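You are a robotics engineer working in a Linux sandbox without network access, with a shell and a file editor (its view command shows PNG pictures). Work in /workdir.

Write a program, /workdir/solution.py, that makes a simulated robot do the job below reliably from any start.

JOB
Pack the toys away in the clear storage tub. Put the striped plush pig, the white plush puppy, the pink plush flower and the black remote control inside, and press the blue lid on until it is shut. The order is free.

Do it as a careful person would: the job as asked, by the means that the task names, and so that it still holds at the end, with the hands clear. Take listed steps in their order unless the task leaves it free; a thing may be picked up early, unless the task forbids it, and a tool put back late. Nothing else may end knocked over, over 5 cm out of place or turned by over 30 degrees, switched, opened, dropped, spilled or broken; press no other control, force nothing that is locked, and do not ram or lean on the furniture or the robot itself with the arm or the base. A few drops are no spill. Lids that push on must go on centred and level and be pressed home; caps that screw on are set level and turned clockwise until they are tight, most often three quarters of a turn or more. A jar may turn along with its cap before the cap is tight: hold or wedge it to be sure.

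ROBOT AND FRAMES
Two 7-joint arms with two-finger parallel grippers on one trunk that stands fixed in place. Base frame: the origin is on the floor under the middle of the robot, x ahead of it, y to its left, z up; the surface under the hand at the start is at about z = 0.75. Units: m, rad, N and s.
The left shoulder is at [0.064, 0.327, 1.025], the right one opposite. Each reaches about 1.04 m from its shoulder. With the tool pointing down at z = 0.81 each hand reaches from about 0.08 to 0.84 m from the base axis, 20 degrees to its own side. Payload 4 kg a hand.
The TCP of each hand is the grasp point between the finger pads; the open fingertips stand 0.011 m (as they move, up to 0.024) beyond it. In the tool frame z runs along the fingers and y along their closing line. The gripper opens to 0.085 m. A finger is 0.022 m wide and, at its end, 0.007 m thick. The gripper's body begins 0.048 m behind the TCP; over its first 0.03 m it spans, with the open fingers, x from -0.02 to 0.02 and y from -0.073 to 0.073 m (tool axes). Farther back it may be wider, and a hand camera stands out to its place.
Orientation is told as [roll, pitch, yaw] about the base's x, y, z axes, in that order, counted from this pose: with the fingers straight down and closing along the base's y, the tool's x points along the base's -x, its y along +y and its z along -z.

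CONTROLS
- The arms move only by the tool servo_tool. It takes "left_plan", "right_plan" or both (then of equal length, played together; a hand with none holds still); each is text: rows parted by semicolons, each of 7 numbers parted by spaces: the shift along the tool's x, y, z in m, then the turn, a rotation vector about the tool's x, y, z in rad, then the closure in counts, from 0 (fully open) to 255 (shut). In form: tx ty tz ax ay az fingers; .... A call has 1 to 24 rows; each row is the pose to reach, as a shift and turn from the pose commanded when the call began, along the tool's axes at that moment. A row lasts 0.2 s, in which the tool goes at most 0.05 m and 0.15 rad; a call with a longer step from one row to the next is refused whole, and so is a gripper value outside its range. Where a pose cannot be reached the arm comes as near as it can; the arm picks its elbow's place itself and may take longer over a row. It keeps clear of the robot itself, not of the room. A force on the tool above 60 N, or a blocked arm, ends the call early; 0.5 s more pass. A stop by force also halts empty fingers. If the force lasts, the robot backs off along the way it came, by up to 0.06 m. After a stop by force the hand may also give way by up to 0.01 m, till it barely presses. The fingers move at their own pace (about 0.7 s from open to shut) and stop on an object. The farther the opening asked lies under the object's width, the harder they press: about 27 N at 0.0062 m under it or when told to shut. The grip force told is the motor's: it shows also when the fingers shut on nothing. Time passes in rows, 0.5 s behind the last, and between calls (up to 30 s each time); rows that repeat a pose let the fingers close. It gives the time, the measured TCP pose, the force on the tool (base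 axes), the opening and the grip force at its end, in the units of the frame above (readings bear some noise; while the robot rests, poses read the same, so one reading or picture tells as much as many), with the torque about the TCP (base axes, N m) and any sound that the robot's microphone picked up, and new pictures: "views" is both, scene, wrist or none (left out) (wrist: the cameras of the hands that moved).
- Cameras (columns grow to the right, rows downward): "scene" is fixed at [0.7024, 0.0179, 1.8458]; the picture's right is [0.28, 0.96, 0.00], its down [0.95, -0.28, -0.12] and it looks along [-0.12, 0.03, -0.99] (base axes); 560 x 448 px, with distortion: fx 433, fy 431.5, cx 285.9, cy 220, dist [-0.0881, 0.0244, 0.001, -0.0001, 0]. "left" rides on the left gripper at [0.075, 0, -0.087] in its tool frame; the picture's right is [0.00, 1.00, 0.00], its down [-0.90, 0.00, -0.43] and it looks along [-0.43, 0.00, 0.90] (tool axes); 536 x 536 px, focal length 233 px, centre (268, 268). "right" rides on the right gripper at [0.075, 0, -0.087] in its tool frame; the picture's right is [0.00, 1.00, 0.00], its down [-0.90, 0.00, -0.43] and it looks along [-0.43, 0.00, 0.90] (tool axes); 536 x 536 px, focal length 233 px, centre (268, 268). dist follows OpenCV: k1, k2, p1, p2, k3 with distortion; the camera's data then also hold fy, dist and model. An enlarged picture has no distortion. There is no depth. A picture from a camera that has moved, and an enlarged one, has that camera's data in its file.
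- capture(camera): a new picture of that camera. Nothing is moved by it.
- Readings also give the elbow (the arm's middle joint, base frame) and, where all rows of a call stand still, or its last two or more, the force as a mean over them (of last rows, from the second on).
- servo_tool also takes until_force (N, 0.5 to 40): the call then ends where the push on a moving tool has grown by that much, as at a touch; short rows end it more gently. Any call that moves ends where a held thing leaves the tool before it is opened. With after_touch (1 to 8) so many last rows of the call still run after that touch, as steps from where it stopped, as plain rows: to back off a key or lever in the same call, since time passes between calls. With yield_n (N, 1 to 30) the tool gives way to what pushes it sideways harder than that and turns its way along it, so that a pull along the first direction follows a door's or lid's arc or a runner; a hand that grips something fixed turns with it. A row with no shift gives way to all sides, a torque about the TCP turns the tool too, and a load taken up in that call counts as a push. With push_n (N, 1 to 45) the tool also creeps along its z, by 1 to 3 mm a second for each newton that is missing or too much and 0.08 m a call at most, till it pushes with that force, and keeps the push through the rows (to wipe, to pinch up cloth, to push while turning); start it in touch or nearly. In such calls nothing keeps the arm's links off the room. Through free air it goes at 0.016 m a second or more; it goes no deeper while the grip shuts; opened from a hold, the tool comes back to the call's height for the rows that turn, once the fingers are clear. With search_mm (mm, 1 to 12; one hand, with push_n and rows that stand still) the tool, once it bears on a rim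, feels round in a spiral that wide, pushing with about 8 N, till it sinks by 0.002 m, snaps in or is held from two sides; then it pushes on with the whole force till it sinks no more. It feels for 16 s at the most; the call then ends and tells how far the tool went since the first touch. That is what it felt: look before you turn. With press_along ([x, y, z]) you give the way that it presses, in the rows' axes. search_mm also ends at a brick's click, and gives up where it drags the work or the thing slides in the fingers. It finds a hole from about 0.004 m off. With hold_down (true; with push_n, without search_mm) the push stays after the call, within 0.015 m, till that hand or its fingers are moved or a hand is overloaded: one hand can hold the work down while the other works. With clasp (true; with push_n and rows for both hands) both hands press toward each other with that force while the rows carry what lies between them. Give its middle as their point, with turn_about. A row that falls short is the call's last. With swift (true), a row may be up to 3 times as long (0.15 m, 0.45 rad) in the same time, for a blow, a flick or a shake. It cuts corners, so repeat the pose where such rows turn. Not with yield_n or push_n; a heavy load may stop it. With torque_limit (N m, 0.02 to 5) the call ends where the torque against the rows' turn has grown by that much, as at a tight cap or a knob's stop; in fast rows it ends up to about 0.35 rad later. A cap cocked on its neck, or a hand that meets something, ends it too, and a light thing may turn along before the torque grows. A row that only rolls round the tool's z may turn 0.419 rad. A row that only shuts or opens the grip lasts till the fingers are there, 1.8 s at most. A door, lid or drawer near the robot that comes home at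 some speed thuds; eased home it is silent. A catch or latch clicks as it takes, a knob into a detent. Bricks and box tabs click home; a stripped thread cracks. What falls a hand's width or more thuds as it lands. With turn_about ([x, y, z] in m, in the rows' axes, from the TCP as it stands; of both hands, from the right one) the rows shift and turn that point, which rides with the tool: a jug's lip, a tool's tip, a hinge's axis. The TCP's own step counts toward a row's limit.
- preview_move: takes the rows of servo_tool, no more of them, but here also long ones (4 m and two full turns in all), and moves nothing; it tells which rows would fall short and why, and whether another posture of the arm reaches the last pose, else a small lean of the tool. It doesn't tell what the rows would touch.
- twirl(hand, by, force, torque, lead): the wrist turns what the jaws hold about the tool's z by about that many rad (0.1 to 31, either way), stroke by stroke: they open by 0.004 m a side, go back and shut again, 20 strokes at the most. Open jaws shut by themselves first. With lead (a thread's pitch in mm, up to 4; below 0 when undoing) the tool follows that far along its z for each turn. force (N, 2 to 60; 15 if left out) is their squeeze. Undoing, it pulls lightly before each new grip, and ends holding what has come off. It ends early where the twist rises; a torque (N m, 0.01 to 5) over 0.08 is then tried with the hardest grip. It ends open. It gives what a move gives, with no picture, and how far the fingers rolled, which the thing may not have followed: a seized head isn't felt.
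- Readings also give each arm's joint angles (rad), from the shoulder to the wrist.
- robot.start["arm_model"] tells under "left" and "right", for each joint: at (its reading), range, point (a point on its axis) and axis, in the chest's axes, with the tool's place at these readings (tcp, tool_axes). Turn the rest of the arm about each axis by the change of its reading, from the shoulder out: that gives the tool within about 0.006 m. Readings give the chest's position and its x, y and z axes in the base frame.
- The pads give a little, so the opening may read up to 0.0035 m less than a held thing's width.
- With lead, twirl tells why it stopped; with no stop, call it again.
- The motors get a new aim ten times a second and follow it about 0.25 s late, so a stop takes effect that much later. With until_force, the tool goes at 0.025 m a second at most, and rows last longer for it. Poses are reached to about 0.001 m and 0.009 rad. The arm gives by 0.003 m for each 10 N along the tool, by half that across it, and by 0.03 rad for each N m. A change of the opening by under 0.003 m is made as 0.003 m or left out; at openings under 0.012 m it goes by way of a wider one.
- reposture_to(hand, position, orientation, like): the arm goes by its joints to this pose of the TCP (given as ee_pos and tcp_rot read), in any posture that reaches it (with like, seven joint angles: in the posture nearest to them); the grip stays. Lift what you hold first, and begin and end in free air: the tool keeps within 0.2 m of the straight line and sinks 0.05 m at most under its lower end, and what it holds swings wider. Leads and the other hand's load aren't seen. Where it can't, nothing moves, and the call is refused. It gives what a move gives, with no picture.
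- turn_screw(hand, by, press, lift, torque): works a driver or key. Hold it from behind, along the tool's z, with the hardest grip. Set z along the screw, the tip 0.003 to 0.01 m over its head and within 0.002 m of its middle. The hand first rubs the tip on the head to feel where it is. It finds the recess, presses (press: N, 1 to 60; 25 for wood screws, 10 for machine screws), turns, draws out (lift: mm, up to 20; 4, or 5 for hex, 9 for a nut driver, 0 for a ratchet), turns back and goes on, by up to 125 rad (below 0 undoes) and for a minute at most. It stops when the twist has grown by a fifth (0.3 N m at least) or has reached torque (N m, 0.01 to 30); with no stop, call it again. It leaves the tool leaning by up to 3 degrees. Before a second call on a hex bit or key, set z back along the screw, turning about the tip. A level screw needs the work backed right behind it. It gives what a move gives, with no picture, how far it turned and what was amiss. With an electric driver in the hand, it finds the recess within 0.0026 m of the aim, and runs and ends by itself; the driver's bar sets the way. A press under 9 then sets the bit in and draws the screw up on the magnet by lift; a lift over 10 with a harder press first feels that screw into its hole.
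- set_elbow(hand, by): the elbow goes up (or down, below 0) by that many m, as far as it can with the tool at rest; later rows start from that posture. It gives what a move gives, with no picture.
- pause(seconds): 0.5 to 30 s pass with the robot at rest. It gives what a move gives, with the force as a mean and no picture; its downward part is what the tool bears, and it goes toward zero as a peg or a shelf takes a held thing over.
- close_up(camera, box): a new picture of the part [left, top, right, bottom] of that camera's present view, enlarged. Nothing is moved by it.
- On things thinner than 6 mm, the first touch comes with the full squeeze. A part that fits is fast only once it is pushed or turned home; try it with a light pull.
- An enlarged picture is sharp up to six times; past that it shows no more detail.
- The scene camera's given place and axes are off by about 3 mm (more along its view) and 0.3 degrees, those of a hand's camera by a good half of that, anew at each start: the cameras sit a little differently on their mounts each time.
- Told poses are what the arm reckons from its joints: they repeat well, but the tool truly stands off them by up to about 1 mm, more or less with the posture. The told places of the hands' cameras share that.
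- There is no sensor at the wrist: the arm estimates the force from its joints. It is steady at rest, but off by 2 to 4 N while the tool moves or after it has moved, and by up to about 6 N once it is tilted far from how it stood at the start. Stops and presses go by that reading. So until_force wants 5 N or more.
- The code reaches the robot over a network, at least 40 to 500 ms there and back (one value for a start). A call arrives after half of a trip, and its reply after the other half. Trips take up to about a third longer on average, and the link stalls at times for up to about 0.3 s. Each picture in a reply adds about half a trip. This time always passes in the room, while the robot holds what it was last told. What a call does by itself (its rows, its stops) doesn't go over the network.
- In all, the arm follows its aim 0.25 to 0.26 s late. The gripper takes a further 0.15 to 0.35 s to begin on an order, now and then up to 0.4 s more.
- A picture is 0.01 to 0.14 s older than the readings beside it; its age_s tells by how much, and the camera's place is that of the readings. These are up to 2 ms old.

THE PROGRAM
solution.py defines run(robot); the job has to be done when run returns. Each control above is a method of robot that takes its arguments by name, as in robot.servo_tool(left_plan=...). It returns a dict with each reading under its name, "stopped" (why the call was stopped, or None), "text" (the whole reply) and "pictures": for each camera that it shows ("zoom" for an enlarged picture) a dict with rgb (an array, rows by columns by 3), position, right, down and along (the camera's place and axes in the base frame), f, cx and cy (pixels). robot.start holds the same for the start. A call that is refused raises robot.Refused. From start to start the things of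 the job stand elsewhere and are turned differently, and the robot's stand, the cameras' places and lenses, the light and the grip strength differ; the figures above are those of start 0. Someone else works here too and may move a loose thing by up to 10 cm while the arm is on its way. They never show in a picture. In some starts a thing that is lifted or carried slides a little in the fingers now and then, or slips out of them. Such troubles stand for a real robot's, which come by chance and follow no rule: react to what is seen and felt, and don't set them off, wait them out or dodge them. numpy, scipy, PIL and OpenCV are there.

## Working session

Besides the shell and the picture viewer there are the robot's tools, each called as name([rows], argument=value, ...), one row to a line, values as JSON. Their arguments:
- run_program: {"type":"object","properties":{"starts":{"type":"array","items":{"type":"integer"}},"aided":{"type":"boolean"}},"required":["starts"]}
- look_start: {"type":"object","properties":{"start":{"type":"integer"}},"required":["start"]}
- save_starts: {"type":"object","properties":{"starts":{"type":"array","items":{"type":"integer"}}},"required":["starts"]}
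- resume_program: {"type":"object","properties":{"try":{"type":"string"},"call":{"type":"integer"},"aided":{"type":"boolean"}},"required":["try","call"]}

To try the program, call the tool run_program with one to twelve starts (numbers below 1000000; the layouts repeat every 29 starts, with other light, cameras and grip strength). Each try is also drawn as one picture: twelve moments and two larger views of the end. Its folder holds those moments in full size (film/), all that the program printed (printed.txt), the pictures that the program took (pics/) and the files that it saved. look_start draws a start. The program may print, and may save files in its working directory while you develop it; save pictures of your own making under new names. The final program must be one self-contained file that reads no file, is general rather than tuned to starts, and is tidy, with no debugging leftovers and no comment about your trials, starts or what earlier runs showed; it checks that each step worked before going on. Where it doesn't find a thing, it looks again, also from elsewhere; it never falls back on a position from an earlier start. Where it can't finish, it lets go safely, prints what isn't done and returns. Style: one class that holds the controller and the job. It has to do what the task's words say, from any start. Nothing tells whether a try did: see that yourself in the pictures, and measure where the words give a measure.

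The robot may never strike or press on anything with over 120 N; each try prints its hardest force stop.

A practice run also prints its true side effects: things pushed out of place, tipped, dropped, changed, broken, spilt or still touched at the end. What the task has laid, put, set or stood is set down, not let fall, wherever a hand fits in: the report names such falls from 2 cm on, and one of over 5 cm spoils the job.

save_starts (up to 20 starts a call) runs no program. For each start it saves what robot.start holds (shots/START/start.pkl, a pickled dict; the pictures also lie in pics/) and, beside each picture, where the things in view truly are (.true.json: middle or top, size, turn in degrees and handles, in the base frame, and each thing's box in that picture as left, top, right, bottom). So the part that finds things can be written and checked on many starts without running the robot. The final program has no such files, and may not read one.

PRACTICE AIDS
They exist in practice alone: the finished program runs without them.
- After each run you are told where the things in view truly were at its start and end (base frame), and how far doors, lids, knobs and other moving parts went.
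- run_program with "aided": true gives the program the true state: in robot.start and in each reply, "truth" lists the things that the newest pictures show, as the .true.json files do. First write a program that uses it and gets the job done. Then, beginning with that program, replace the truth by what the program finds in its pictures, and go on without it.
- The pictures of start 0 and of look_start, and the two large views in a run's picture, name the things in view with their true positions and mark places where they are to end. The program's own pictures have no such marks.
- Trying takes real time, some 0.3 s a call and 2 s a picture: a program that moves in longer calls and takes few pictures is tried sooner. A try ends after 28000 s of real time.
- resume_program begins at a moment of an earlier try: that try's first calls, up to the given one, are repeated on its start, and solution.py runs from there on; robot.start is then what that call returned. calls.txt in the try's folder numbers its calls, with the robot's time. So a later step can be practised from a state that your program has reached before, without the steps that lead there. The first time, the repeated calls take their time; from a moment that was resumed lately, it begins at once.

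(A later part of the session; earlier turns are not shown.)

```bash
cd /workdir && cat -n dev/main.py | sed -n 1,520p
```

```text
     1	"""Packs the remote, flower, pig and puppy into the clear tub and presses the blue lid shut.
     2	
     3	The left hand lays each toy into its own place in the tub.  The lid is too wide and flat to be
     4	pinched from above, so the right hand slides it part way over the table's edge, takes it by its
     5	faces, lays it on the rim and slides it home.  The left hand then presses it down.
     6	
     7	A thing's place is (x, y, yaw) in the base frame; a hand's pose is a point and a rotation matrix.
     8	"""
     9	from itertools import product
    10	
    11	import cv2
    12	import numpy as np
    13	from numpy.linalg import norm
    14	from scipy import fft, ndimage, optimize
    15	from scipy.spatial.transform import Rotation
    16	
    17	UP = np.array([0.0, 0.0, 1.0])
    18	TOOL_DOWN = np.diag([-1.0, 1.0, -1.0])
    19	TABLE = 0.75
    20	RIM = TABLE + 0.104
    21	LID_THICKNESS = 0.011
    22	LID_SEATED = RIM + 0.006
    23	WORK_AREA = ((0.12, -0.62), (1.06, 0.76))
    24	WRIST_LENGTH = 0.31
    25	ARM_LENGTH = 0.725
    26	PARKED = {'left': ((0.2, 0.7, 1.1), 1.2), 'right': ((0.2, -0.65, 1.1), -1.2)}
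    27	LOOKOUTS = (('left', 0.45, 0.3), ('right', 0.45, -0.25), ('left', 0.55, 0.0), ('left', 0.27, 0.1))
    28	LEVEL_POSTURE = (-1.3, 1.2, 0.1, 1.5, 2.3, -1.8, 1.3)
    29	
    30	# Rounded squares: half width and exponent.
    31	OUTLINES = {'tub': (0.111, 3.2), 'lid': (0.1152, 3.3)}
    32	# What a hand must keep clear of: half length, half width, corner radius and height.
    33	BULK = {
    34	    'tub': (0.112, 0.112, 0.07, 0.104), 'plant': (0.06, 0.045, 0.04, 0.08),
    35	    'puppy': (0.07, 0.05, 0.04, 0.04), 'flower': (0.055, 0.055, 0.055, 0.035),
    36	    'pig': (0.055, 0.03, 0.025, 0.05), 'remote': (0.06, 0.018, 0.01, 0.04),
    37	}
    38	
    39	# How things look from above: the height of their outline, their symmetry, the mix of log
    40	# colours that sets them off from wood, and their patches as (colour, x, y, half length,
    41	# half width, exponent, turn).
    42	WOOD, WHITE, PINK = (112, 86, 45), (180, 180, 175), (170, 143, 151)
    43	YELLOW, SOOT, SKIN = (160, 153, 105), (45, 40, 25), (170, 130, 115)
    44	RED_BUTTON = (-0.0365, -0.018)
    45	REMOTE = [((60, 60, 60), 0, 0, 0.06, 0.016, 8, 0), ((200, 75, 45), *RED_BUTTON, 0.007, 0.005, 2, 0),
    46	          (YELLOW, 0.043, 0.002, 0.007, 0.007, 2, 0)]
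    47	LOOKS = {
    48	    'puppy': (TABLE + 0.022, 1, (0, 0, 0.6), [
    49	        (WHITE, 0.032, 0, 0.036, 0.048, 2, 0), (WHITE, -0.04, 0, 0.043, 0.029, 3, 0),
    50	        (WHITE, 0.036, 0.062, 0.011, 0.02, 2, 0), (WHITE, -0.028, 0.038, 0.022, 0.011, 2, -0.6),
    51	        (WHITE, 0.036, -0.062, 0.011, 0.02, 2, 0), (WHITE, -0.028, -0.038, 0.022, 0.011, 2, 0.6)]),
    52	    'flower': (TABLE + 0.018, 5, (1.6, -3, 1.6), [(PINK, 0, 0, 0.036, 0.036, 2, 0)] + [
    53	        (PINK, 0.035 * np.cos(a), 0.035 * np.sin(a), 0.022, 0.022, 2, 0)
    54	        for a in np.radians(range(36, 360, 72))]),
    55	    'pig': (TABLE + 0.035, 1, (-0.7, 1.1, 0.9), [
    56	        ((190, 100, 110), -0.052, 0, 0.01, 0.013, 2, 0), (YELLOW, -0.018, 0, 0.031, 0.028, 2.4, 0),
    57	        ((70, 52, 44), 0.026, 0, 0.025, 0.027, 2.6, 0), (WHITE, 0.001, 0, 0.004, 0.03, 4, 0),
    58	        (SOOT, -0.006, 0, 0.0035, 0.03, 4, 0), (SOOT, -0.02, 0, 0.0035, 0.028, 4, 0),
    59	        (SKIN, 0.028, 0.017, 0.01, 0.007, 2, 0.3), (SKIN, 0.028, -0.017, 0.01, 0.007, 2, -0.3)]),
    60	    'remote': (TABLE + 0.018, 1, (1.7, 0, -1.0), REMOTE),
    61	    'glaring remote': (TABLE + 0.018, 1, (1.7, 0, -1.7), REMOTE),
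    62	    'fallen remote': (TABLE + 0.03, 2, (1.7, 0, -0.3), [((50, 50, 50), 0, 0, 0.06, 0.013, 8, 0)]),
    63	    'plant': (TABLE + 0.04, 1, (-1.8, 1.6, 0.5), [
    64	        ((37, 80, 31), 0.014, 0, 0.027, 0.046, 2.4, 0), (WHITE, -0.032, 0, 0.025, 0.03, 4, 0)]),
    65	    'lid': (TABLE + 0.007, 4, (-0.6, 0, 0.6), [((26, 62, 92), 0, 0, 0.1152, 0.1152, 3.3, 0)]),
    66	    'tub': (RIM, 4, (-3, 0, 4), [((125, 108, 85), 0, 0, 0.111, 0.111, 3.2, 0)]),
    67	}
    68	CHROMA = np.array([[1, -1, 0], [0, -1, 1]], np.float32)
    69	SURE = {'puppy': 0.22, 'flower': 0.2, 'pig': 0.2, 'remote': 0.24, 'plant': 0.1, 'lid': 0.35, 'tub': 0.42}
    70	
    71	# How a toy is taken: the point along its own axis, a lead along the hand's heading, the number
    72	# of headings that fit it, the opening and the hand's usual lean.
    73	GRASPS = {
    74	    'remote': (0.0, 0.0, 2, 0.065, 0.25), 'flower': (0.0, 0.012, 5, 0.085, 0.3),
    75	    'pig': (0.0, 0.0, 2, 0.085, 0.25), 'puppy': (-0.028, 0.0, 2, 0.085, 0.4),
    76	}
    77	# Where it is laid: the hand's place along and across the tub, the height of what it lies on,
    78	# the hand's sideways lean and the opening that frees it.
    79	SLOTS = {
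    80	    'remote': (0.0, -0.037, 0.005, -0.2, 0.042), 'flower': (0.012, 0.02, 0.011, 0.15, 0.085),
    81	    'pig': (-0.028, -0.04, 0.031, -0.25, 0.061), 'puppy': (-0.02, 0.02, 0.041, 0.0, 0.061),
    82	}
    83	EMPTY_GRIP, EASY_GRIP, FIRM_GRIP = 0.0012, 0.0025, 0.006
    84	LID_HEADING = np.radians(58)
    85	LID_BITE = 0.026
    86	LID_SHORT = 0.03
    87	LID_DROOP = 0.004
    88	
    89	
    90	class Packer:
    91	    def __init__(self, robot):
    92	        self.robot = robot
    93	        self.state = robot.start
    94	        self.arms = {hand: self.read_arm(robot.start, hand) for hand in PARKED}
    95	        self.opening = {hand: 0.085 for hand in PARKED}
    96	        self.places = {}
    97	        self.templates = {}
    98	        self.slipped = set()
    99	        self.packed = set()
   100	        self.first_scene = self.scene = None
   101	        self.last_grasp = self.carried_to = None
   102	        self.stick_side = 1
   103	        self.remote_on_edge = False
   104	        self.edges = None
   105	        self.bias = np.zeros(3)
   106	        self.snapped = False
   107	
   108	    # Geometry
   109	
   110	    @staticmethod
   111	    def toward(angle):
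   112	        return np.array([np.cos(angle), np.sin(angle), 0.0])
   113	
   114	    @staticmethod
   115	    def wrap(angle, period=2 * np.pi):
   116	        return (angle + period / 2) % period - period / 2
   117	
   118	    @staticmethod
   119	    def point(place, z):
   120	        return np.array([place[0], place[1], z])
   121	
   122	    @staticmethod
   123	    def downward(heading, lean=0.0, roll=0.0):
   124	        """A hand that points down, its camera toward `heading`, its tips leaning that way."""
   125	        return Rotation.from_euler('ZXY', [heading, roll, -lean]).as_matrix() @ np.diag([1.0, -1, -1])
   126	
   127	    def level(self, heading):
   128	        """A hand that points level toward `heading`, one finger above the other."""
   129	        return np.column_stack([self.toward(heading + np.pi / 2), UP, self.toward(heading)])
   130	
   131	    @staticmethod
   132	    def radius(half, power, angle):
   133	        """From the middle of a rounded square to its outline."""
   134	        return half / (abs(np.cos(angle)) ** power + abs(np.sin(angle)) ** power) ** (1 / power)
   135	
   136	    @staticmethod
   137	    def tip_length(opening):
   138	        return 0.0238 - 0.0128 * (opening / 0.085) ** 2.5
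   139	
   140	    def tip_drop(self, axes, opening):
   141	        """How far the lowest corner of the fingertips lies under the TCP."""
   142	        return abs(axes[2]) @ [0.011, opening / 2 + 0.007, self.tip_length(opening)]
   143	
   144	    def clearance(self, tcp, axes, opening, skip=()):
   145	        """The least gap between a hand, taken as a set of balls, and the known things."""
   146	        balls = np.array(
   147	            [(0, side * y, z, r) for side in (-1, 1) for y, z, r in (
   148	                (opening / 2 + 0.003, 0.005, 0.01), (opening / 2 + 0.012, -0.03, 0.012),
   149	                (0.042 + opening / 6, -0.065, 0.018))]
   150	            + [(0.075, 0, -0.095, 0.025), (0, 0, -0.09, 0.04), (0, 0, -0.15, 0.05),
   151	               (0, 0, -0.22, 0.05), (0, 0, -0.3, 0.05)])
   152	        points = tcp + balls[:, :3] @ axes.T
   153	        least = 1.0
   154	        for name, (x, y, yaw) in self.places.items():
   155	            if name in BULK and name not in skip:
   156	                length, width, corner, height = BULK[name]
   157	                local = (points[:, 0] - x + 1j * (points[:, 1] - y)) * np.exp(-1j * yaw)
   158	                beyond = np.maximum([abs(local.real) - length + corner, abs(local.imag) - width + corner], 0)
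   159	                aside, above = norm(beyond, axis=0) - corner, points[:, 2] - TABLE - height
   160	                gap = np.where((aside > 0) & (above > 0), np.hypot(aside, above), np.maximum(aside, above))
   161	                least = min(least, (gap - balls[:, 3]).min())
   162	        return least
   163	
   164	    # Arm model
   165	
   166	    @staticmethod
   167	    def read_arm(start, hand):
   168	        model, chest = start['arm_model'][hand], np.array(start['chest axes']).T
   169	        origin = np.array(start['chest position'])
   170	        spins = np.array(model['axis']) @ chest.T
   171	        return {'at': np.array(model['at']), 'range': np.array(model['range']),
   172	                'points': np.array(model['point']) @ chest.T + origin,
   173	                'spins': spins / norm(spins, axis=1)[:, None],
   174	                'tcp': chest @ model['tcp'] + origin,
   175	                'axes': Rotation.from_matrix(chest @ np.array(model['tool_axes']).T).as_matrix()}
   176	
   177	    def forward(self, hand, joints):
   178	        """The TCP's pose at these joint angles, and its Jacobian."""
   179	        arm = self.arms[hand]
   180	        turns = Rotation.from_rotvec(arm['spins'] * (joints - arm['at'])[:, None]).as_matrix()
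   181	        turn, shift, points, spins = np.eye(3), np.zeros(3), [], []
   182	        for point, spin, step in zip(arm['points'], arm['spins'], turns):
   183	            points.append(turn @ point + shift)
   184	            spins.append(turn @ spin)
   185	            turn = turn @ step
   186	            shift = points[-1] - turn @ point
   187	        tcp = turn @ arm['tcp'] + shift
   188	        jacobian = np.vstack([np.cross(spins, tcp - points).T, WRIST_LENGTH * np.transpose(spins)])
   189	        return tcp, turn @ arm['axes'], jacobian
   190	
   191	    def bearing(self, hand, place):
   192	        shoulder = self.arms[hand]['points'][1]
   193	        return np.arctan2(place[1] - shoulder[1], place[0] - shoulder[0])
   194	
   195	    def within_reach(self, hand, tcp, axes):
   196	        return 0.27 < norm(tcp - WRIST_LENGTH * axes[:, 2] - self.arms[hand]['points'][1]) < ARM_LENGTH
   197	
   198	    def posture(self, hand, tcp, axes, seed=None):
   199	        """Joint angles with the elbow up that reach the pose, or None."""
   200	        arm = self.arms[hand]
   201	        if seed is None:
   202	            sense, bearing = arm['spins'][0][2], self.bearing(hand, tcp - WRIST_LENGTH * axes[:, 2])
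   203	            twist = self.wrap(np.arctan2(axes[1, 0], axes[0, 0]) - bearing)
   204	            seed = (sense * bearing, 0.6, 0, 1.2, 0, 1.2, sense * twist)
   205	        joints, (low, high) = np.array(seed, float), (arm['range'] + [0.06, -0.06]).T
   206	        for _ in range(60):
   207	            place, turn, jacobian = self.forward(hand, joints)
   208	            miss = np.r_[tcp - place, WRIST_LENGTH * Rotation.from_matrix(axes @ turn.T).as_rotvec()]
   209	            if norm(miss) < 3e-4:
   210	                return joints
   211	            for _ in range(2):
   212	                step = jacobian.T @ np.linalg.solve(jacobian @ jacobian.T + 4e-4 * np.eye(6), miss)
   213	                jacobian[:, (joints <= low) & (step < 0) | (joints >= high) & (step > 0)] = 0
   214	            joints = np.clip(joints + step * min(1, 0.4 / abs(step).max()), low, high)
   215	        return None
   216	
   217	    # Motion
   218	
   219	    def pose(self, hand):
   220	        turn = Rotation.from_euler('xyz', self.state[hand + '_tcp_rot']).as_matrix()
   221	        return np.array(self.state[hand + '_ee_pos']), turn @ TOOL_DOWN
   222	
   223	    def width(self, hand):
   224	        return self.state[hand + '_gripper_width']
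   225	
   226	    def holds(self, hand, least=EMPTY_GRIP):
   227	        """Whether something keeps the jaws wider than they were asked to stand."""
   228	        return self.width(hand) > self.opening[hand] + least
   229	
   230	    def call(self, control, **arguments):
   231	        """Calls a control of the robot, listens for the lid's snap and notes how far a toy was carried."""
   232	        reply = getattr(self.robot, control)(**arguments)
   233	        self.snapped |= 'snap' in str(reply.get('heard'))
   234	        if self.holds('left'):
   235	            self.carried_to = reply.get('left_ee_pos', self.carried_to)
   236	        return reply
   237	
   238	    def servo(self, hand, rows, **options):
   239	        """Plays rows of (shift, turn, opening), given in base axes; tells whether all of them ran."""
   240	        axes = self.pose(hand)[1]
   241	        plan = []
   242	        for shift, turn, opening in rows:
   243	            counts = np.interp(opening, [0, 0.018, 0.028, 0.0417, 0.0651, 0.0792, 0.085],
   244	                               [255, 200, 170, 130, 60, 20, 0])
   245	            plan.append(' '.join(f'{value:.5f}' for value in (*shift @ axes, *turn @ axes)) + f' {counts:.0f}')
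   246	        self.opening[hand] = rows[-1][2]
   247	        self.state = self.call('servo_tool', **{hand + '_plan': '; '.join(plan)}, **options)
   248	        return not self.state['stopped']
   249	
   250	    def shift(self, hand, shift, turn=(0, 0, 0), step=0.045, **options):
   251	        """A straight move from the pose last commanded."""
   252	        shift, turn = np.asarray(shift, float), np.asarray(turn, float)
   253	        count = int(max(norm(shift) / step, norm(turn) / 0.14)) + 1
   254	        for done in range(0, count, 24):
   255	            parts = np.arange(1, min(count - done, 24) + 1) / count
   256	            if not self.servo(hand, [(shift * k, turn * k, self.opening[hand]) for k in parts], **options):
   257	                return False
   258	        return True
   259	
   260	    def move(self, hand, tcp, axes=None, **options):
   261	        """A straight move to a pose; tells whether the hand got there."""
   262	        here, now = self.pose(hand)
   263	        turn = Rotation.from_matrix((now if axes is None else axes) @ now.T).as_rotvec()
   264	        return self.shift(hand, tcp - here, turn, **options) and norm(self.pose(hand)[0] - tcp) < 0.015
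   265	
   266	    def swing(self, hand, tcp, axes, seed=None):
   267	        """A move by the joints through free air, into a posture with the elbow up."""
   268	        joints = self.posture(hand, tcp, axes, seed)
< truncated lines 270-293 >
...f.rise(hand)
   293	            self.swing(hand, np.array(tcp), self.downward(heading))
   294	
   295	    # Vision
   296	
   297	    def picture(self, camera):
   298	        picture = self.call('capture', camera=camera)['pictures'][camera]
   299	        if camera != 'scene':
   300	            rows, columns = np.indices(picture['rgb'].shape[:2])
   301	            aside = abs(columns - picture['cx']) - 1000 * self.width(camera)
   302	            below = rows - picture['cy']
   303	            picture['hidden'] = (below > 140) | (aside > -10) & (below > 15 + 0.5 * np.maximum(aside - 35, 0))
   304	        return picture
   305	
   306	    def enlarged(self, point, half):
   307	        """An enlarged part of the scene camera's view round a point."""
   308	        scene = self.scene
   309	        size = np.array(scene['rgb'].shape[1::-1])
   310	        reach = half * scene['f'] / norm(point - scene['position'])
   311	        middle = np.clip(self.project(scene, point), reach, size - reach)
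   312	        box = [int(v) for v in (*(middle - reach), *(middle + reach))]
   313	        return self.call('close_up', camera='scene', box=box)['pictures']['zoom']
   314	
   315	    @staticmethod
   316	    def project(picture, points):
   317	        rays = points - picture['position']
   318	        depth = np.maximum(rays @ picture['along'], 1e-3)
   319	        x, y = rays @ picture['right'] / depth, rays @ picture['down'] / depth
   320	        if picture.get('dist') is not None:
   321	            k1, k2, p1, p2, k3 = picture['dist']
   322	            r = np.minimum(x * x + y * y, 1.5)
   323	            gain = 1 + k1 * r + k2 * r * r + k3 * r ** 3
   324	            x, y = (x * gain + 2 * p1 * x * y + p2 * (r + 2 * x * x),
   325	                    y * gain + 2 * p2 * x * y + p1 * (r + 2 * y * y))
   326	        return np.stack([picture['cx'] + picture['f'] * x,
   327	                         picture['cy'] + picture.get('fy', picture['f']) * y], -1)
   328	
   329	    def plan_view(self, picture, z, low, high, cell):
   330	        """Log colours of the level plane at height z (rows along x), and where it is in sight."""
   331	        x, y = np.meshgrid(np.arange(low[0], high[0], cell), np.arange(low[1], high[1], cell), indexing='ij')
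   332	        u, v = np.float32(self.project(picture, np.dstack([x, y, np.full_like(x, z)]))).transpose(2, 0, 1)
   333	        blur = max(0.4, 0.4 * cell * picture['f'] / max(picture['position'][2] - z, 0.1))
   334	        rgb = cv2.remap(cv2.GaussianBlur(picture['rgb'], (0, 0), blur), u, v, cv2.INTER_LINEAR,
   335	                        borderMode=cv2.BORDER_REPLICATE)
   336	        free = ~picture.get('hidden', np.zeros(picture['rgb'].shape[:2], bool))
   337	        sight = cv2.remap(np.uint8(free), u, v, cv2.INTER_NEAREST)
   338	        return np.log(np.float32(rgb) + 12), cv2.erode(sight, np.ones((5, 5))) > 0
   339	
   340	    @staticmethod
   341	    def slopes(view, mix, cell):
   342	        """Directions of the sharp edges in a mix of log colours, all of about unit strength."""
   343	        sigma = 0.003 / cell
   344	        mixed = cv2.GaussianBlur(view @ np.float32(mix), (0, 0), sigma)
   345	        slope = np.dstack([cv2.Sobel(mixed, -1, *order, scale=sigma / 8) for order in ((0, 1), (1, 0))])
   346	        soft = 2 * cv2.GaussianBlur(slope, (0, 0), 4 * sigma)
   347	        return slope / np.sqrt((slope ** 2 + soft ** 2).sum(2, keepdims=True) + 0.08 ** 2)
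   348	
   349	    def template(self, name, yaw, cell):
   350	        """A thing drawn on wood: the edges of its two halves, its cells, their hues, the cells round it."""
   351	        if (name, yaw, cell) not in self.templates:
   352	            _, _, mix, patches = LOOKS[name]
   353	            middle = int((max(np.hypot(*patch[1:3]) + 1.2 * max(patch[3:5]) for patch in patches) + 0.02) / cell)
   354	            drawing = np.full((2 * middle + 1, 2 * middle + 1, 4), (*WOOD, 0), np.uint8)
   355	            around = np.linspace(0, 2 * np.pi, 96, endpoint=False)
   356	            for colour, x, y, length, width, power, turn in patches:
   357	                line = self.radius(1, power, around) * (length * np.cos(around) + 1j * width * np.sin(around))
   358	                line = (line * np.exp(1j * turn) + x + 1j * y) * np.exp(1j * yaw) / cell
   359	                corners = np.int32(np.round(16 * (np.column_stack([line.imag, line.real]) + middle)))
   360	                cv2.fillPoly(drawing, [corners], (*colour, 255), cv2.LINE_AA, 4)
   361	            view = np.log(np.float32(drawing[..., :3]) + 12)
   362	            edges = self.slopes(view, mix, cell)
   363	            edges *= (edges ** 2).sum(2, keepdims=True)
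   364	            cells = np.indices(view.shape[:2]) - middle
   365	            left = (cells[1] * np.cos(yaw) > cells[0] * np.sin(yaw))[..., None]
   366	            halves = [half[::-1, ::-1] / norm(half, axis=2).sum() for half in (edges * left, edges * ~left)]
   367	            inside = cv2.erode(drawing[..., 3], np.ones((3, 3))) > 200
   368	            away = cv2.distanceTransform(np.uint8(drawing[..., 3] < 128), cv2.DIST_L2, 3) * cell
   369	            hues = cv2.GaussianBlur(view, (0, 0), 0.002 / cell)[inside] @ CHROMA.T
   370	            self.templates[name, yaw, cell] = halves, cells[:, inside], hues, cells[:, abs(away - 0.011) < 0.005]
   371	        return self.templates[name, yaw, cell]
   372	
   373	    def candidates(self, picture, name, z, area=WORK_AREA, cell=0.003):
   374	        """(score, place) of what looks like the thing at height z by shape and hue, best first."""
   375	        _, symmetry, mix, patches = LOOKS[name]
   376	        view, sight = self.plan_view(picture, z, *area, cell)
   377	        yaws = np.radians(np.arange(0, 360 / symmetry, 10 if symmetry == 1 else 6))
   378	        middle = len(self.template(name, 0, cell)[0][0]) // 2
   379	        padded = [fft.next_fast_len(size + middle, True) for size in sight.shape]
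   380	        spectrum = fft.rfft2(self.slopes(view, mix, cell) * sight[..., None], padded, axes=(0, 1))
   381	        fits = np.array([[fft.irfft2((spectrum * fft.rfft2(half, padded, axes=(0, 1))).sum(2), padded)
   382	                          for half in self.template(name, yaw, cell)[0]] for yaw in yaws])
   383	        fits = np.sqrt(np.maximum(fits, 0).prod(1))[:, middle:middle + len(sight), middle:middle + len(sight.T)]
   384	        shape = fits.max(0)
   385	        peaks = np.argwhere((shape == cv2.dilate(shape, np.ones((9, 9)))) & (shape > 0.15))
   386	        hue = cv2.GaussianBlur(view, (0, 0), 0.002 / cell) @ CHROMA.T
   387	        wooden = (hue[..., 1] < -0.12) & (hue.sum(2) < -0.08) & (hue[..., 0] > -0.1) | (view.min(2) > 5.2)
   388	        loose = {'tub': 3, 'lid': 2.5, 'plant': 2}.get(name, 1)
   389	        redness = (hue[..., 0] - cv2.GaussianBlur(hue[..., 0], (0, 0), 0.008 / cell)) * sight
   390	        last = np.array(sight.shape)[:, None] - 1
   391	        found = []
   392	        for peak in peaks[np.argsort(-shape[tuple(peaks.T)])[:60]]:
   393	            turn = fits[:, peak[0], peak[1]].argmax()
   394	            score, place = shape[tuple(peak)], np.r_[area[0] + peak * cell, yaws[turn]]
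   395	            if patches is REMOTE:
   396	                red, along, turn = max((*self.red_button(redness, peak, yaws[k], cell), k)
   397	                                       for k in (turn, (turn + len(yaws) // 2) % len(yaws)))
   398	                score *= np.clip(red / 0.17, 0.4, 1)
   399	                place = np.r_[place[:2], yaws[turn]] + (red > 0.12) * along * self.toward(yaws[turn])
   400	                peak = np.int32(np.round((place[:2] - area[0]) / cell))
   401	            _, inside, hues, around = self.template(name, yaws[turn], cell)
   402	            red, blue = (hue[tuple(np.clip(inside + peak[:, None], 0, last))] - hues).T / loose
   403	            alike = np.exp(-0.5 * (((blue - red) / 0.3) ** 2 + ((blue + red) / 0.14) ** 2))
   404	            front = self.toward(place[2])[:2] @ inside > 0
   405	            likeness = np.sqrt(alike[front].mean() * alike[~front].mean())
   406	            on_wood = min(1, 0.3 + wooden[tuple(np.clip(around + peak[:, None], 0, last))].mean())
   407	            found.append((score * likeness * on_wood, place))
   408	        return sorted(found, key=lambda item: -item[0])
   409	
   410	    @staticmethod
   411	    def red_button(redness, peak, yaw, cell):
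   412	        """How red the remote's button shows, and how far lengthwise from where the outline puts it."""
   413	        along = np.arange(-0.018, 0.019, 0.001)
   414	        local = along[:, None] + complex(*RED_BUTTON) + 1j * np.arange(-0.006, 0.007, 0.002)
   415	        cells = complex(*peak) + local * np.exp(1j * yaw) / cell
   416	        red = ndimage.map_coordinates(redness, [cells.real, cells.imag], order=1).max(1)
   417	        return red.max(), along[red >= red.max() - 0.05].mean()
   418	
   419	    def trace(self, picture, name, place, z):
   420	        """Fits the outline of the rim or the lid at height z; gives (score, place)."""
   421	        cell, low = 0.001, place[:2] - 0.17
   422	        view, sight = self.plan_view(picture, z, low, low + 0.34, cell)
   423	        around = np.linspace(0, 2 * np.pi, 120, endpoint=False)
   424	        line = self.radius(*OUTLINES[name], around) * np.exp(1j * around)
   425	        outward = 1j * (np.roll(line, 1) - np.roll(line, -1))
   426	        outward /= abs(outward)
   427	
   428	        def sample(image, guess, offset):
   429	            points = ((line + offset * outward) * np.exp(1j * guess[2]) + complex(*guess[:2] - low)) / cell
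   430	            return ndimage.map_coordinates(image, [points.real, points.imag], order=1, mode='nearest')
   431	
   432	        for sigma in (0.003, 0.0012):
   433	            mixed = cv2.GaussianBlur(view @ np.float32(LOOKS[name][2]), (0, 0), sigma / cell)
   434	            seen = sample(np.float32(sight), place, 0) > 0.5
   435	
   436	            def misfit(guess):
   437	                contrast = sample(mixed, guess, -sigma) - sample(mixed, guess, sigma)
   438	                return -np.tanh(contrast[seen] / 0.4).sum() / max(seen.sum(), 60)
   439	
   440	            simplex = np.vstack([place, place + np.diag([sigma, sigma, 10 * sigma])])
   441	            best = optimize.minimize(misfit, place, method='Nelder-Mead',
   442	                                     options={'initial_simplex': simplex, 'xatol': 5e-5, 'fatol': 1e-4})
   443	            place = best.x
   444	        return -best.fun, place
   445	
   446	    def in_tub(self, place, margin=0.0):
   447	        x, y, yaw = self.places['tub']
   448	        local = complex(place[0] - x, place[1] - y) * np.exp(-1j * yaw)
   449	        return abs(local) < self.radius(*OUTLINES['tub'], np.angle(local)) + margin
   450	
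   451	    def spot(self, picture, name, near=None, z=None, strict=False):
   452	        """Likely places of a thing in a picture, best first; toys in the tub don't count."""
   453	        z = z or LOOKS[name][0]
   454	        reach = 0.3 if name in OUTLINES else 0.22
   455	        area = () if near is None else ((near[:2] - reach, near[:2] + reach), 0.002)
   456	        looks = {name: 1}
   457	        if name == 'remote':
   458	            looks['glaring remote'] = 0.8
   459	            if name in self.slipped:
   460	                looks['fallen remote'] = 0.5
   461	        found = [(trust * score, place) for look, trust in looks.items()
   462	                 for score, place in self.candidates(picture, look, z, *area)]
   463	        if name in OUTLINES:
   464	            found = [self.trace(picture, name, place, z) for _, place in found[:3]]
   465	        else:
   466	            found = [item for item in found if self.possible(name, item[1])]
   467	        places = []
   468	        for score, place in sorted(found, key=lambda item: -item[0]):
   469	            doubtful = strict or near is not None and norm(place[:2] - near[:2]) > 0.02
   470	            if score > SURE[name] * (1 if doubtful else 0.5):
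   471	                if all(norm(place[:2] - better[:2]) > 0.008 for better in places):
   472	                    places.append(place)
   473	        return places
   474	
   475	    def possible(self, name, place):
   476	        """No other thing stands at the place; for a toy that has been moved, the table has changed there."""
   477	        for other, known in self.places.items():
   478	            if other == 'tub':
   479	                if self.in_tub(place, 0.03 if name in self.packed - self.slipped else -0.02):
   480	                    return False
   481	            elif other != name and norm(place[:2] - known[:2]) < 0.045:
   482	                return False
   483	        return name not in self.packed | self.slipped or self.change(place) > 0.08
   484	
   485	    def change(self, place):
   486	        """How much the scene camera's view of a place differs from its first."""
   487	        first, now = (self.plan_view(picture, TABLE + 0.02, place[:2] - 0.02, place[:2] + 0.02, 0.004)[0]
   488	                      for picture in (self.first_scene, self.scene))
   489	        return abs(now - first).mean()
   490	
   491	    def watch(self, name, near, z):
   492	        """Where the scene camera sees the rim or the lid near a place, as the hands reckon; or None."""
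   493	        found = self.spot(self.enlarged(self.point(near, z), 0.19), name, near, z)
   494	        return found[0] + self.bias if found else None
   495	
   496	    def survey(self):
   497	        """Looks over the table with both arms out of the way."""
   498	        for hand in ('right', 'left'):
   499	            self.park(hand)
   500	        self.scene = self.picture('scene')
   501	        self.first_scene = self.first_scene or self.scene
   502	        self.places = {name: place for name, place in self.places.items() if name not in GRASPS}
   503	        for name in ('tub', 'lid', 'plant', 'puppy', 'flower', 'pig', 'remote'):
   504	            for place in self.spot(self.scene, name)[:1]:
   505	                self.places[name] = place
   506	
   507	    def guesses(self, name):
   508	        """Places to try for a thing: where it was last, then from the scene camera, then from above."""
   509	        if name in self.places:
   510	            yield self.places[name]
   511	        self.survey()
   512	        yield from self.spot(self.scene, name)[:3]
   513	        if name in self.packed:
   514	            return
   515	        for hand, x, y in LOOKOUTS:
   516	            self.rise(hand)
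   517	            self.swing(hand, np.array([x, y, 1.12]), self.downward(self.bearing(hand, (x, y)), 0.45))
   518	            found = self.spot(self.picture(hand), name)[:2]
   519	            self.park(hand)
   520	            yield from found
```

```bash
cd /workdir && cat -n dev/main.py | sed -n 266,295p; cat -n dev/main.py | sed -n 520,770p
```

```text
   266	    def swing(self, hand, tcp, axes, seed=None):
   267	        """A move by the joints through free air, into a posture with the elbow up."""
   268	        joints = self.posture(hand, tcp, axes, seed)
   269	        joints = seed if joints is None else joints.tolist()
   270	        like = {'like': list(joints)} if joints else {}
   271	        angles = Rotation.from_matrix(axes @ TOOL_DOWN.T).as_euler('xyz')
   272	        try:
   273	            self.state = self.call(
   274	                'reposture_to', hand=hand, position=[float(v) for v in tcp], orientation=angles.tolist(), **like)
   275	        except self.robot.Refused:
   276	            return self.move(hand, tcp, axes)
   277	        return norm(self.pose(hand)[0] - tcp) < 0.015
   278	
   279	    def grip(self, hand, opening):
   280	        self.servo(hand, [(np.zeros(3), np.zeros(3), opening)])
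   281	
   282	    def rise(self, hand, z=0.97):
   283	        """Up into free air; a hand that is far out also draws back a little."""
   284	        tcp, axes = self.pose(hand)
   285	        back = 0 if self.within_reach(hand, self.point(tcp, z + 0.03), axes) else 0.8 * abs(axes[2, 2])
   286	        if tcp[2] < z - 0.005:
   287	            self.shift(hand, (z - tcp[2]) * (UP - back * self.point(axes[:, 2], 0)), step=0.035)
   288	
   289	    def park(self, hand):
   290	        tcp, heading = PARKED[hand]
   291	        if norm(self.pose(hand)[0] - tcp) > 0.02:
   292	            self.rise(hand)
   293	            self.swing(hand, np.array(tcp), self.downward(heading))
   294	
   295	    # Vision
   520	            yield from found
   521	
   522	    def examine(self, hand, name, place, **options):
   523	        """A hand's picture and a thing's likely places in it; if none, from a step aside, out of the glare."""
   524	        picture = self.picture(hand)
   525	        found = self.spot(picture, name, place, **options)
   526	        if not found:
   527	            step = 0.08 * self.point(self.pose(hand)[1][:, 1], 0)
   528	            self.shift(hand, step)
   529	            picture = self.picture(hand)
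   530	            found = self.spot(picture, name, place, **options)
   531	            self.shift(hand, -step)
   532	        return picture, found
   533	
   534	    def find(self, hand, name):
   535	        """Brings a hand to just short of the tub or the lid and measures it from there."""
   536	        for place in self.guesses(name):
   537	            for _ in range(3):
   538	                self.overlook(hand, place)
   539	                _, found = self.examine(hand, name, place)
   540	                if not found:
   541	                    break
   542	                expected, place = place, found[0]
   543	                self.places[name] = place
   544	                if norm(place[:2] - expected[:2]) < 0.03:
   545	                    return place
   546	        raise RuntimeError(f'the {name} was not found')
   547	
   548	    def overlook(self, hand, place):
   549	        """Takes a hand to where its camera looks down on a place."""
   550	        bearing = self.bearing(hand, place)
   551	        for lean in (0.45, 0.3, 0.15, 0):
   552	            tcp, axes = self.point(place, 0.99) - 0.35 * lean * self.toward(bearing), self.downward(bearing, lean)
   553	            if norm(tcp - WRIST_LENGTH * axes[:, 2] - self.arms[hand]['points'][1]) > 0.31:
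   554	                break
   555	        self.rise(hand)
   556	        self.swing(hand, tcp, axes)
   557	
   558	    def refresh(self, picture, name):
   559	        """Updates the place of a thing if the picture shows it well."""
   560	        if name in self.places and norm(self.places[name][:2] - picture['position'][:2]) < 0.25:
   561	            found = self.spot(picture, name, self.places[name])
   562	            if found:
   563	                self.places[name] = found[0]
   564	
   565	    # Toys
   566	
   567	    def plan_grasp(self, name, place):
   568	        """The most natural pose that takes a toy with the hand clear of its neighbours."""
   569	        along, lead, count, opening, usual = GRASPS[name]
   570	        options = []
   571	        for k, skew, lean, roll in product(range(count), (0, -0.2, 0.2), np.arange(-0.25, 0.9, 0.1),
   572	                                           (0, -0.15, 0.15, -0.3, 0.3, -0.5, 0.5)):
   573	            heading = place[2] + 2 * np.pi * k / count + skew
   574	            axes = self.downward(heading, lean, roll)
   575	            tcp = (self.point(place, TABLE + 0.003 + self.tip_drop(axes, opening))
   576	                   + along * self.toward(place[2]) + lead * self.toward(heading))
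   577	            if self.within_reach('left', tcp, axes):
   578	                twist = abs(self.wrap(heading - self.bearing('left', tcp)))
   579	                options.append((abs(lean - usual) + 2.5 * abs(roll) + 2 * abs(skew) + 0.3 * twist, tcp, axes))
   580	        best, least = None, np.inf
   581	        for cost, tcp, axes in sorted(options, key=lambda option: option[0]):
   582	            if cost > least:
   583	                break
   584	            gap = min(self.clearance(tcp - back * axes[:, 2], axes, opening, {name}) for back in (0, 0.04))
   585	            cost += 80 * max(0, 0.008 - gap)
   586	            if cost < least and self.posture('left', tcp, axes) is not None:
   587	                best, least = (tcp, axes), cost
   588	        return best
   589	
   590	    def hover(self, tcp, axes):
   591	        self.rise('left')
   592	        self.swing('left', tcp + 0.17 * UP - 0.14 * self.point(axes[:, 2], 0), axes)
   593	
   594	    def approach(self, name):
   595	        """Hovers over a toy until the hand's camera sees it as expected; gives the grasp, or None."""
   596	        self.grip('left', 0.085)
   597	        for place in self.guesses(name):
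   598	            grasp = self.plan_grasp(name, place)
   599	            for _ in range(4):
   600	                if grasp is None:
   601	                    break
   602	                self.hover(*grasp)
   603	                picture, found = self.examine('left', name, place, strict=name not in self.slipped)
   604	                if not found:
   605	                    break
   606	                self.places[name] = found[0]
   607	                for other in ('tub', 'plant'):
   608	                    self.refresh(picture, other)
   609	                grasp = self.plan_grasp(name, found[0])
   610	                if grasp and norm(found[0][:2] - place[:2]) < 0.025:
   611	                    if np.trace(grasp[1] @ self.pose('left')[1].T) < 2.7:
   612	                        self.hover(*grasp)
   613	                    return grasp
   614	                place = found[0]
   615	        self.places.pop(name, None)
   616	        return None
   617	
   618	    def pick(self, name, tcp, axes, wary):
   619	        """Takes a toy and lifts it; gives the height and lean it was taken at, or None."""
   620	        opening, place = GRASPS[name][3], self.places[name]
   621	        self.opening['left'] = opening
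   622	        self.move('left', tcp - 0.055 * axes[:, 2], axes)
   623	        seen = self.spot(self.picture('left'), name, place)
   624	        if wary and not any(norm(other[:2] - place[:2]) < 0.012 for other in seen[:2]):
   625	            self.places[name] = seen[0] if seen else place
   626	            return None
   627	        self.move('left', tcp, axes, step=0.005, until_force=12)
   628	        if self.pose('left')[0][2] > tcp[2] + 0.008:
   629	            return None
   630	        # The fingertips swing down as they close, so the hand goes up by as much.
   631	        rows, now = [], opening
   632	        for closer in (0.072, 0.055, 0.0):
   633	            if closer < opening:
   634	                lift = UP * (self.tip_drop(axes, closer or 0.025) - self.tip_drop(axes, opening))
   635	                rows += [(lift, np.zeros(3), now), (lift, np.zeros(3), closer)]
   636	                now = closer
   637	        self.servo('left', rows)
   638	        height = self.pose('left')[0][2]
   639	        if not self.holds('left', FIRM_GRIP):
   640	            self.shift('left', 0.004 * UP)
   641	            self.grip('left', opening)
   642	            return None
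   643	        if name == 'remote':
   644	            self.ease_grip()
   645	        self.rise('left', 0.99)
   646	        return height, axes
   647	
   648	    def ease_grip(self):
   649	        """Holds a hard, tapered thing just tightly enough: jaws that drive on would shoot it away if it slid."""
   650	        self.grip('left', self.width('left') - EASY_GRIP)
   651	        if self.state['left_finger_force'] < 10:
   652	            self.grip('left', 0)
   653	
   654	    def plan_slot(self, name, height, taken, forward):
   655	        """The pose that lays a toy, held as it was taken, into its place in the tub."""
   656	        along, across, bed, roll, _ = SLOTS[name]
   657	        if name == 'pig' and self.remote_on_edge:
   658	            bed += 0.013
   659	        tub = self.places['tub']
   660	        heading = self.bearing('left', tub) + self.wrap(tub[2] - self.bearing('left', tub), np.pi / 2)
   661	        along *= {'pig': self.stick_side, 'puppy': forward}.get(name, 1)
   662	        tcp = self.point(tub, height + bed) + along * self.toward(heading) + across * self.toward(heading + np.pi / 2)
   663	        lean = np.clip(np.arcsin(taken[2, 0]), 0, 0.4) + (0.1 if name == 'puppy' else 0)
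   664	        while lean < 0.7 and not self.within_reach('left', tcp, self.downward(heading, lean, roll)):
   665	            lean += 0.05
   666	        return tcp, self.downward(heading, lean, roll)
   667	
   668	    def stow(self, name, height, taken):
   669	        """Lays the held toy into the tub; tells whether it was still in the hand by then."""
   670	        forward = np.sign(taken[:, 0] @ self.toward(self.places[name][2]))
   671	        if name == 'remote':
   672	            self.stick_side = forward
   673	            self.remote_on_edge = self.width('left') < 0.027
   674	        for last in (False, False, True):
   675	            if not self.holds('left'):
   676	                return False
   677	            tub = self.find('left', 'tub')
   678	            tcp, axes = self.plan_slot(name, height, taken, forward)
   679	            for goal in (self.point(tcp - 0.03 * axes[:, 2], 0.96), self.point(tcp, 0.9)):
   680	                if self.holds('left'):
   681	                    self.move('left', goal, axes)
   682	            score, seen = self.trace(self.picture('left'), 'tub', tub, RIM)
   683	            if self.holds('left') and (last or score > 0.15 and norm(seen[:2] - tub[:2]) < 0.015):
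   684	                self.move('left', tcp, axes, step=0.005, until_force=8)
   685	                if self.pose('left')[0][2] < tcp[2] + 0.025:
   686	                    break
   687	        if not self.holds('left'):
   688	            return False
   689	        self.release(SLOTS[name][4])
   690	        return True
   691	
   692	    def release(self, opening):
   693	        """Lets a toy go and draws back; one that comes along between the fingers is laid down again."""
   694	        back = -0.07 * self.pose('left')[1][:, 2]
   695	        for _ in range(4):
   696	            self.grip('left', opening)
   697	            self.shift('left', back, step=0.015)
   698	            self.grip('left', 0)
   699	            if not self.holds('left'):
   700	                return self.rise('left')
   701	            self.shift('left', -back, step=0.005, until_force=8)
   702	            opening = min(opening + 0.012, 0.085)
   703	        raise RuntimeError('a toy clings to the fingers')
   704	
   705	    def pack(self, name):
   706	        """Brings a toy into the tub. One that slips out over it counts as packed unless seen outside."""
   707	        before = None
   708	        for _ in range(14):
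   709	            grasp = self.approach(name)
   710	            if grasp is None:
   711	                break
   712	            self.packed.discard(name)
   713	            wary = before is None or norm(self.places[name][:2] - before[:2]) > 0.008
   714	            before = self.places[name]
   715	            self.last_grasp = grasp
   716	            held = self.pick(name, *grasp, wary)
   717	            if held:
   718	                laid = self.stow(name, *held)
   719	                self.places.pop(name, None)
   720	                if self.in_tub(self.carried_to, 0.06):
   721	                    self.packed.add(name)
   722	                if laid:
   723	                    break
   724	                self.slipped.add(name)
   725	        self.slipped.discard(name)
   726	
   727	    def pack_toys(self):
   728	        self.survey()
   729	        if 'tub' not in self.places:
   730	            self.find('left', 'tub')
   731	        for name in GRASPS:
   732	            self.pack(name)
   733	        self.survey()
   734	        for name in GRASPS:
   735	            if name in self.places:
   736	                self.pack(name)
   737	        if len(self.packed) < len(GRASPS):
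   738	            raise RuntimeError('a toy could not be found or taken')
   739	
   740	    # Lid
   741	
   742	    def find_edges(self):
   743	        """The x of the table's near edge and the y of its right edge."""
   744	        self.swing('right', np.array([0.33, -0.3, 1.1]), self.downward(0, 0.2))
   745	        cell, low = 0.002, np.array([0.1, -0.65])
   746	        view, sight = self.plan_view(self.picture('right'), TABLE, low, (0.65, -0.15), cell)
   747	        wood = cv2.GaussianBlur(view[..., 0] - view[..., 2], (0, 0), 1)
   748	        along, across = np.where(sight, np.gradient(wood), 0)
   749	        right = np.median(across, axis=0).argmax()
   750	        near = np.percentile(along[:, right:], 60, axis=1).argmax()
   751	        self.edges = low + cell * np.array([near, right])
   752	
   753	    def lid_pose(self, heading, short=0.0, z=LID_SEATED - LID_THICKNESS / 2):
   754	        """The level hand whose shut fingertips just touch the edge of the lid, `short` of its seat."""
   755	        tub = self.places['tub']
   756	        back = self.radius(*OUTLINES['lid'], heading - tub[2]) + self.tip_length(0) + short
   757	        return self.point(tub, z) - back * self.toward(heading), self.level(heading)
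   758	
   759	    def plan_lid(self):
   760	        """The heading with which the right hand best lays the lid on the tub."""
   761	        tub = self.places['tub']
   762	        bearing = self.bearing('right', tub)
   763	        options = []
   764	        for heading in bearing + np.radians(np.arange(-35, 60, 2.5)):
   765	            tcp, axes = self.lid_pose(heading)
   766	            if all(self.within_reach('right', tcp - back * axes[:, 2], axes) for back in (0, 0.08)):
   767	                gap = min(self.clearance(tcp - back * axes[:, 2], axes, 0.03, {'tub'}) for back in (0, 0.04))
   768	                cost = abs(self.wrap(heading - tub[2], np.pi / 2)) + 0.7 * abs(heading - bearing - 0.3)
   769	                options.append((cost + 100 * max(0, 0.02 - gap), heading))
   770	        if not options:
```

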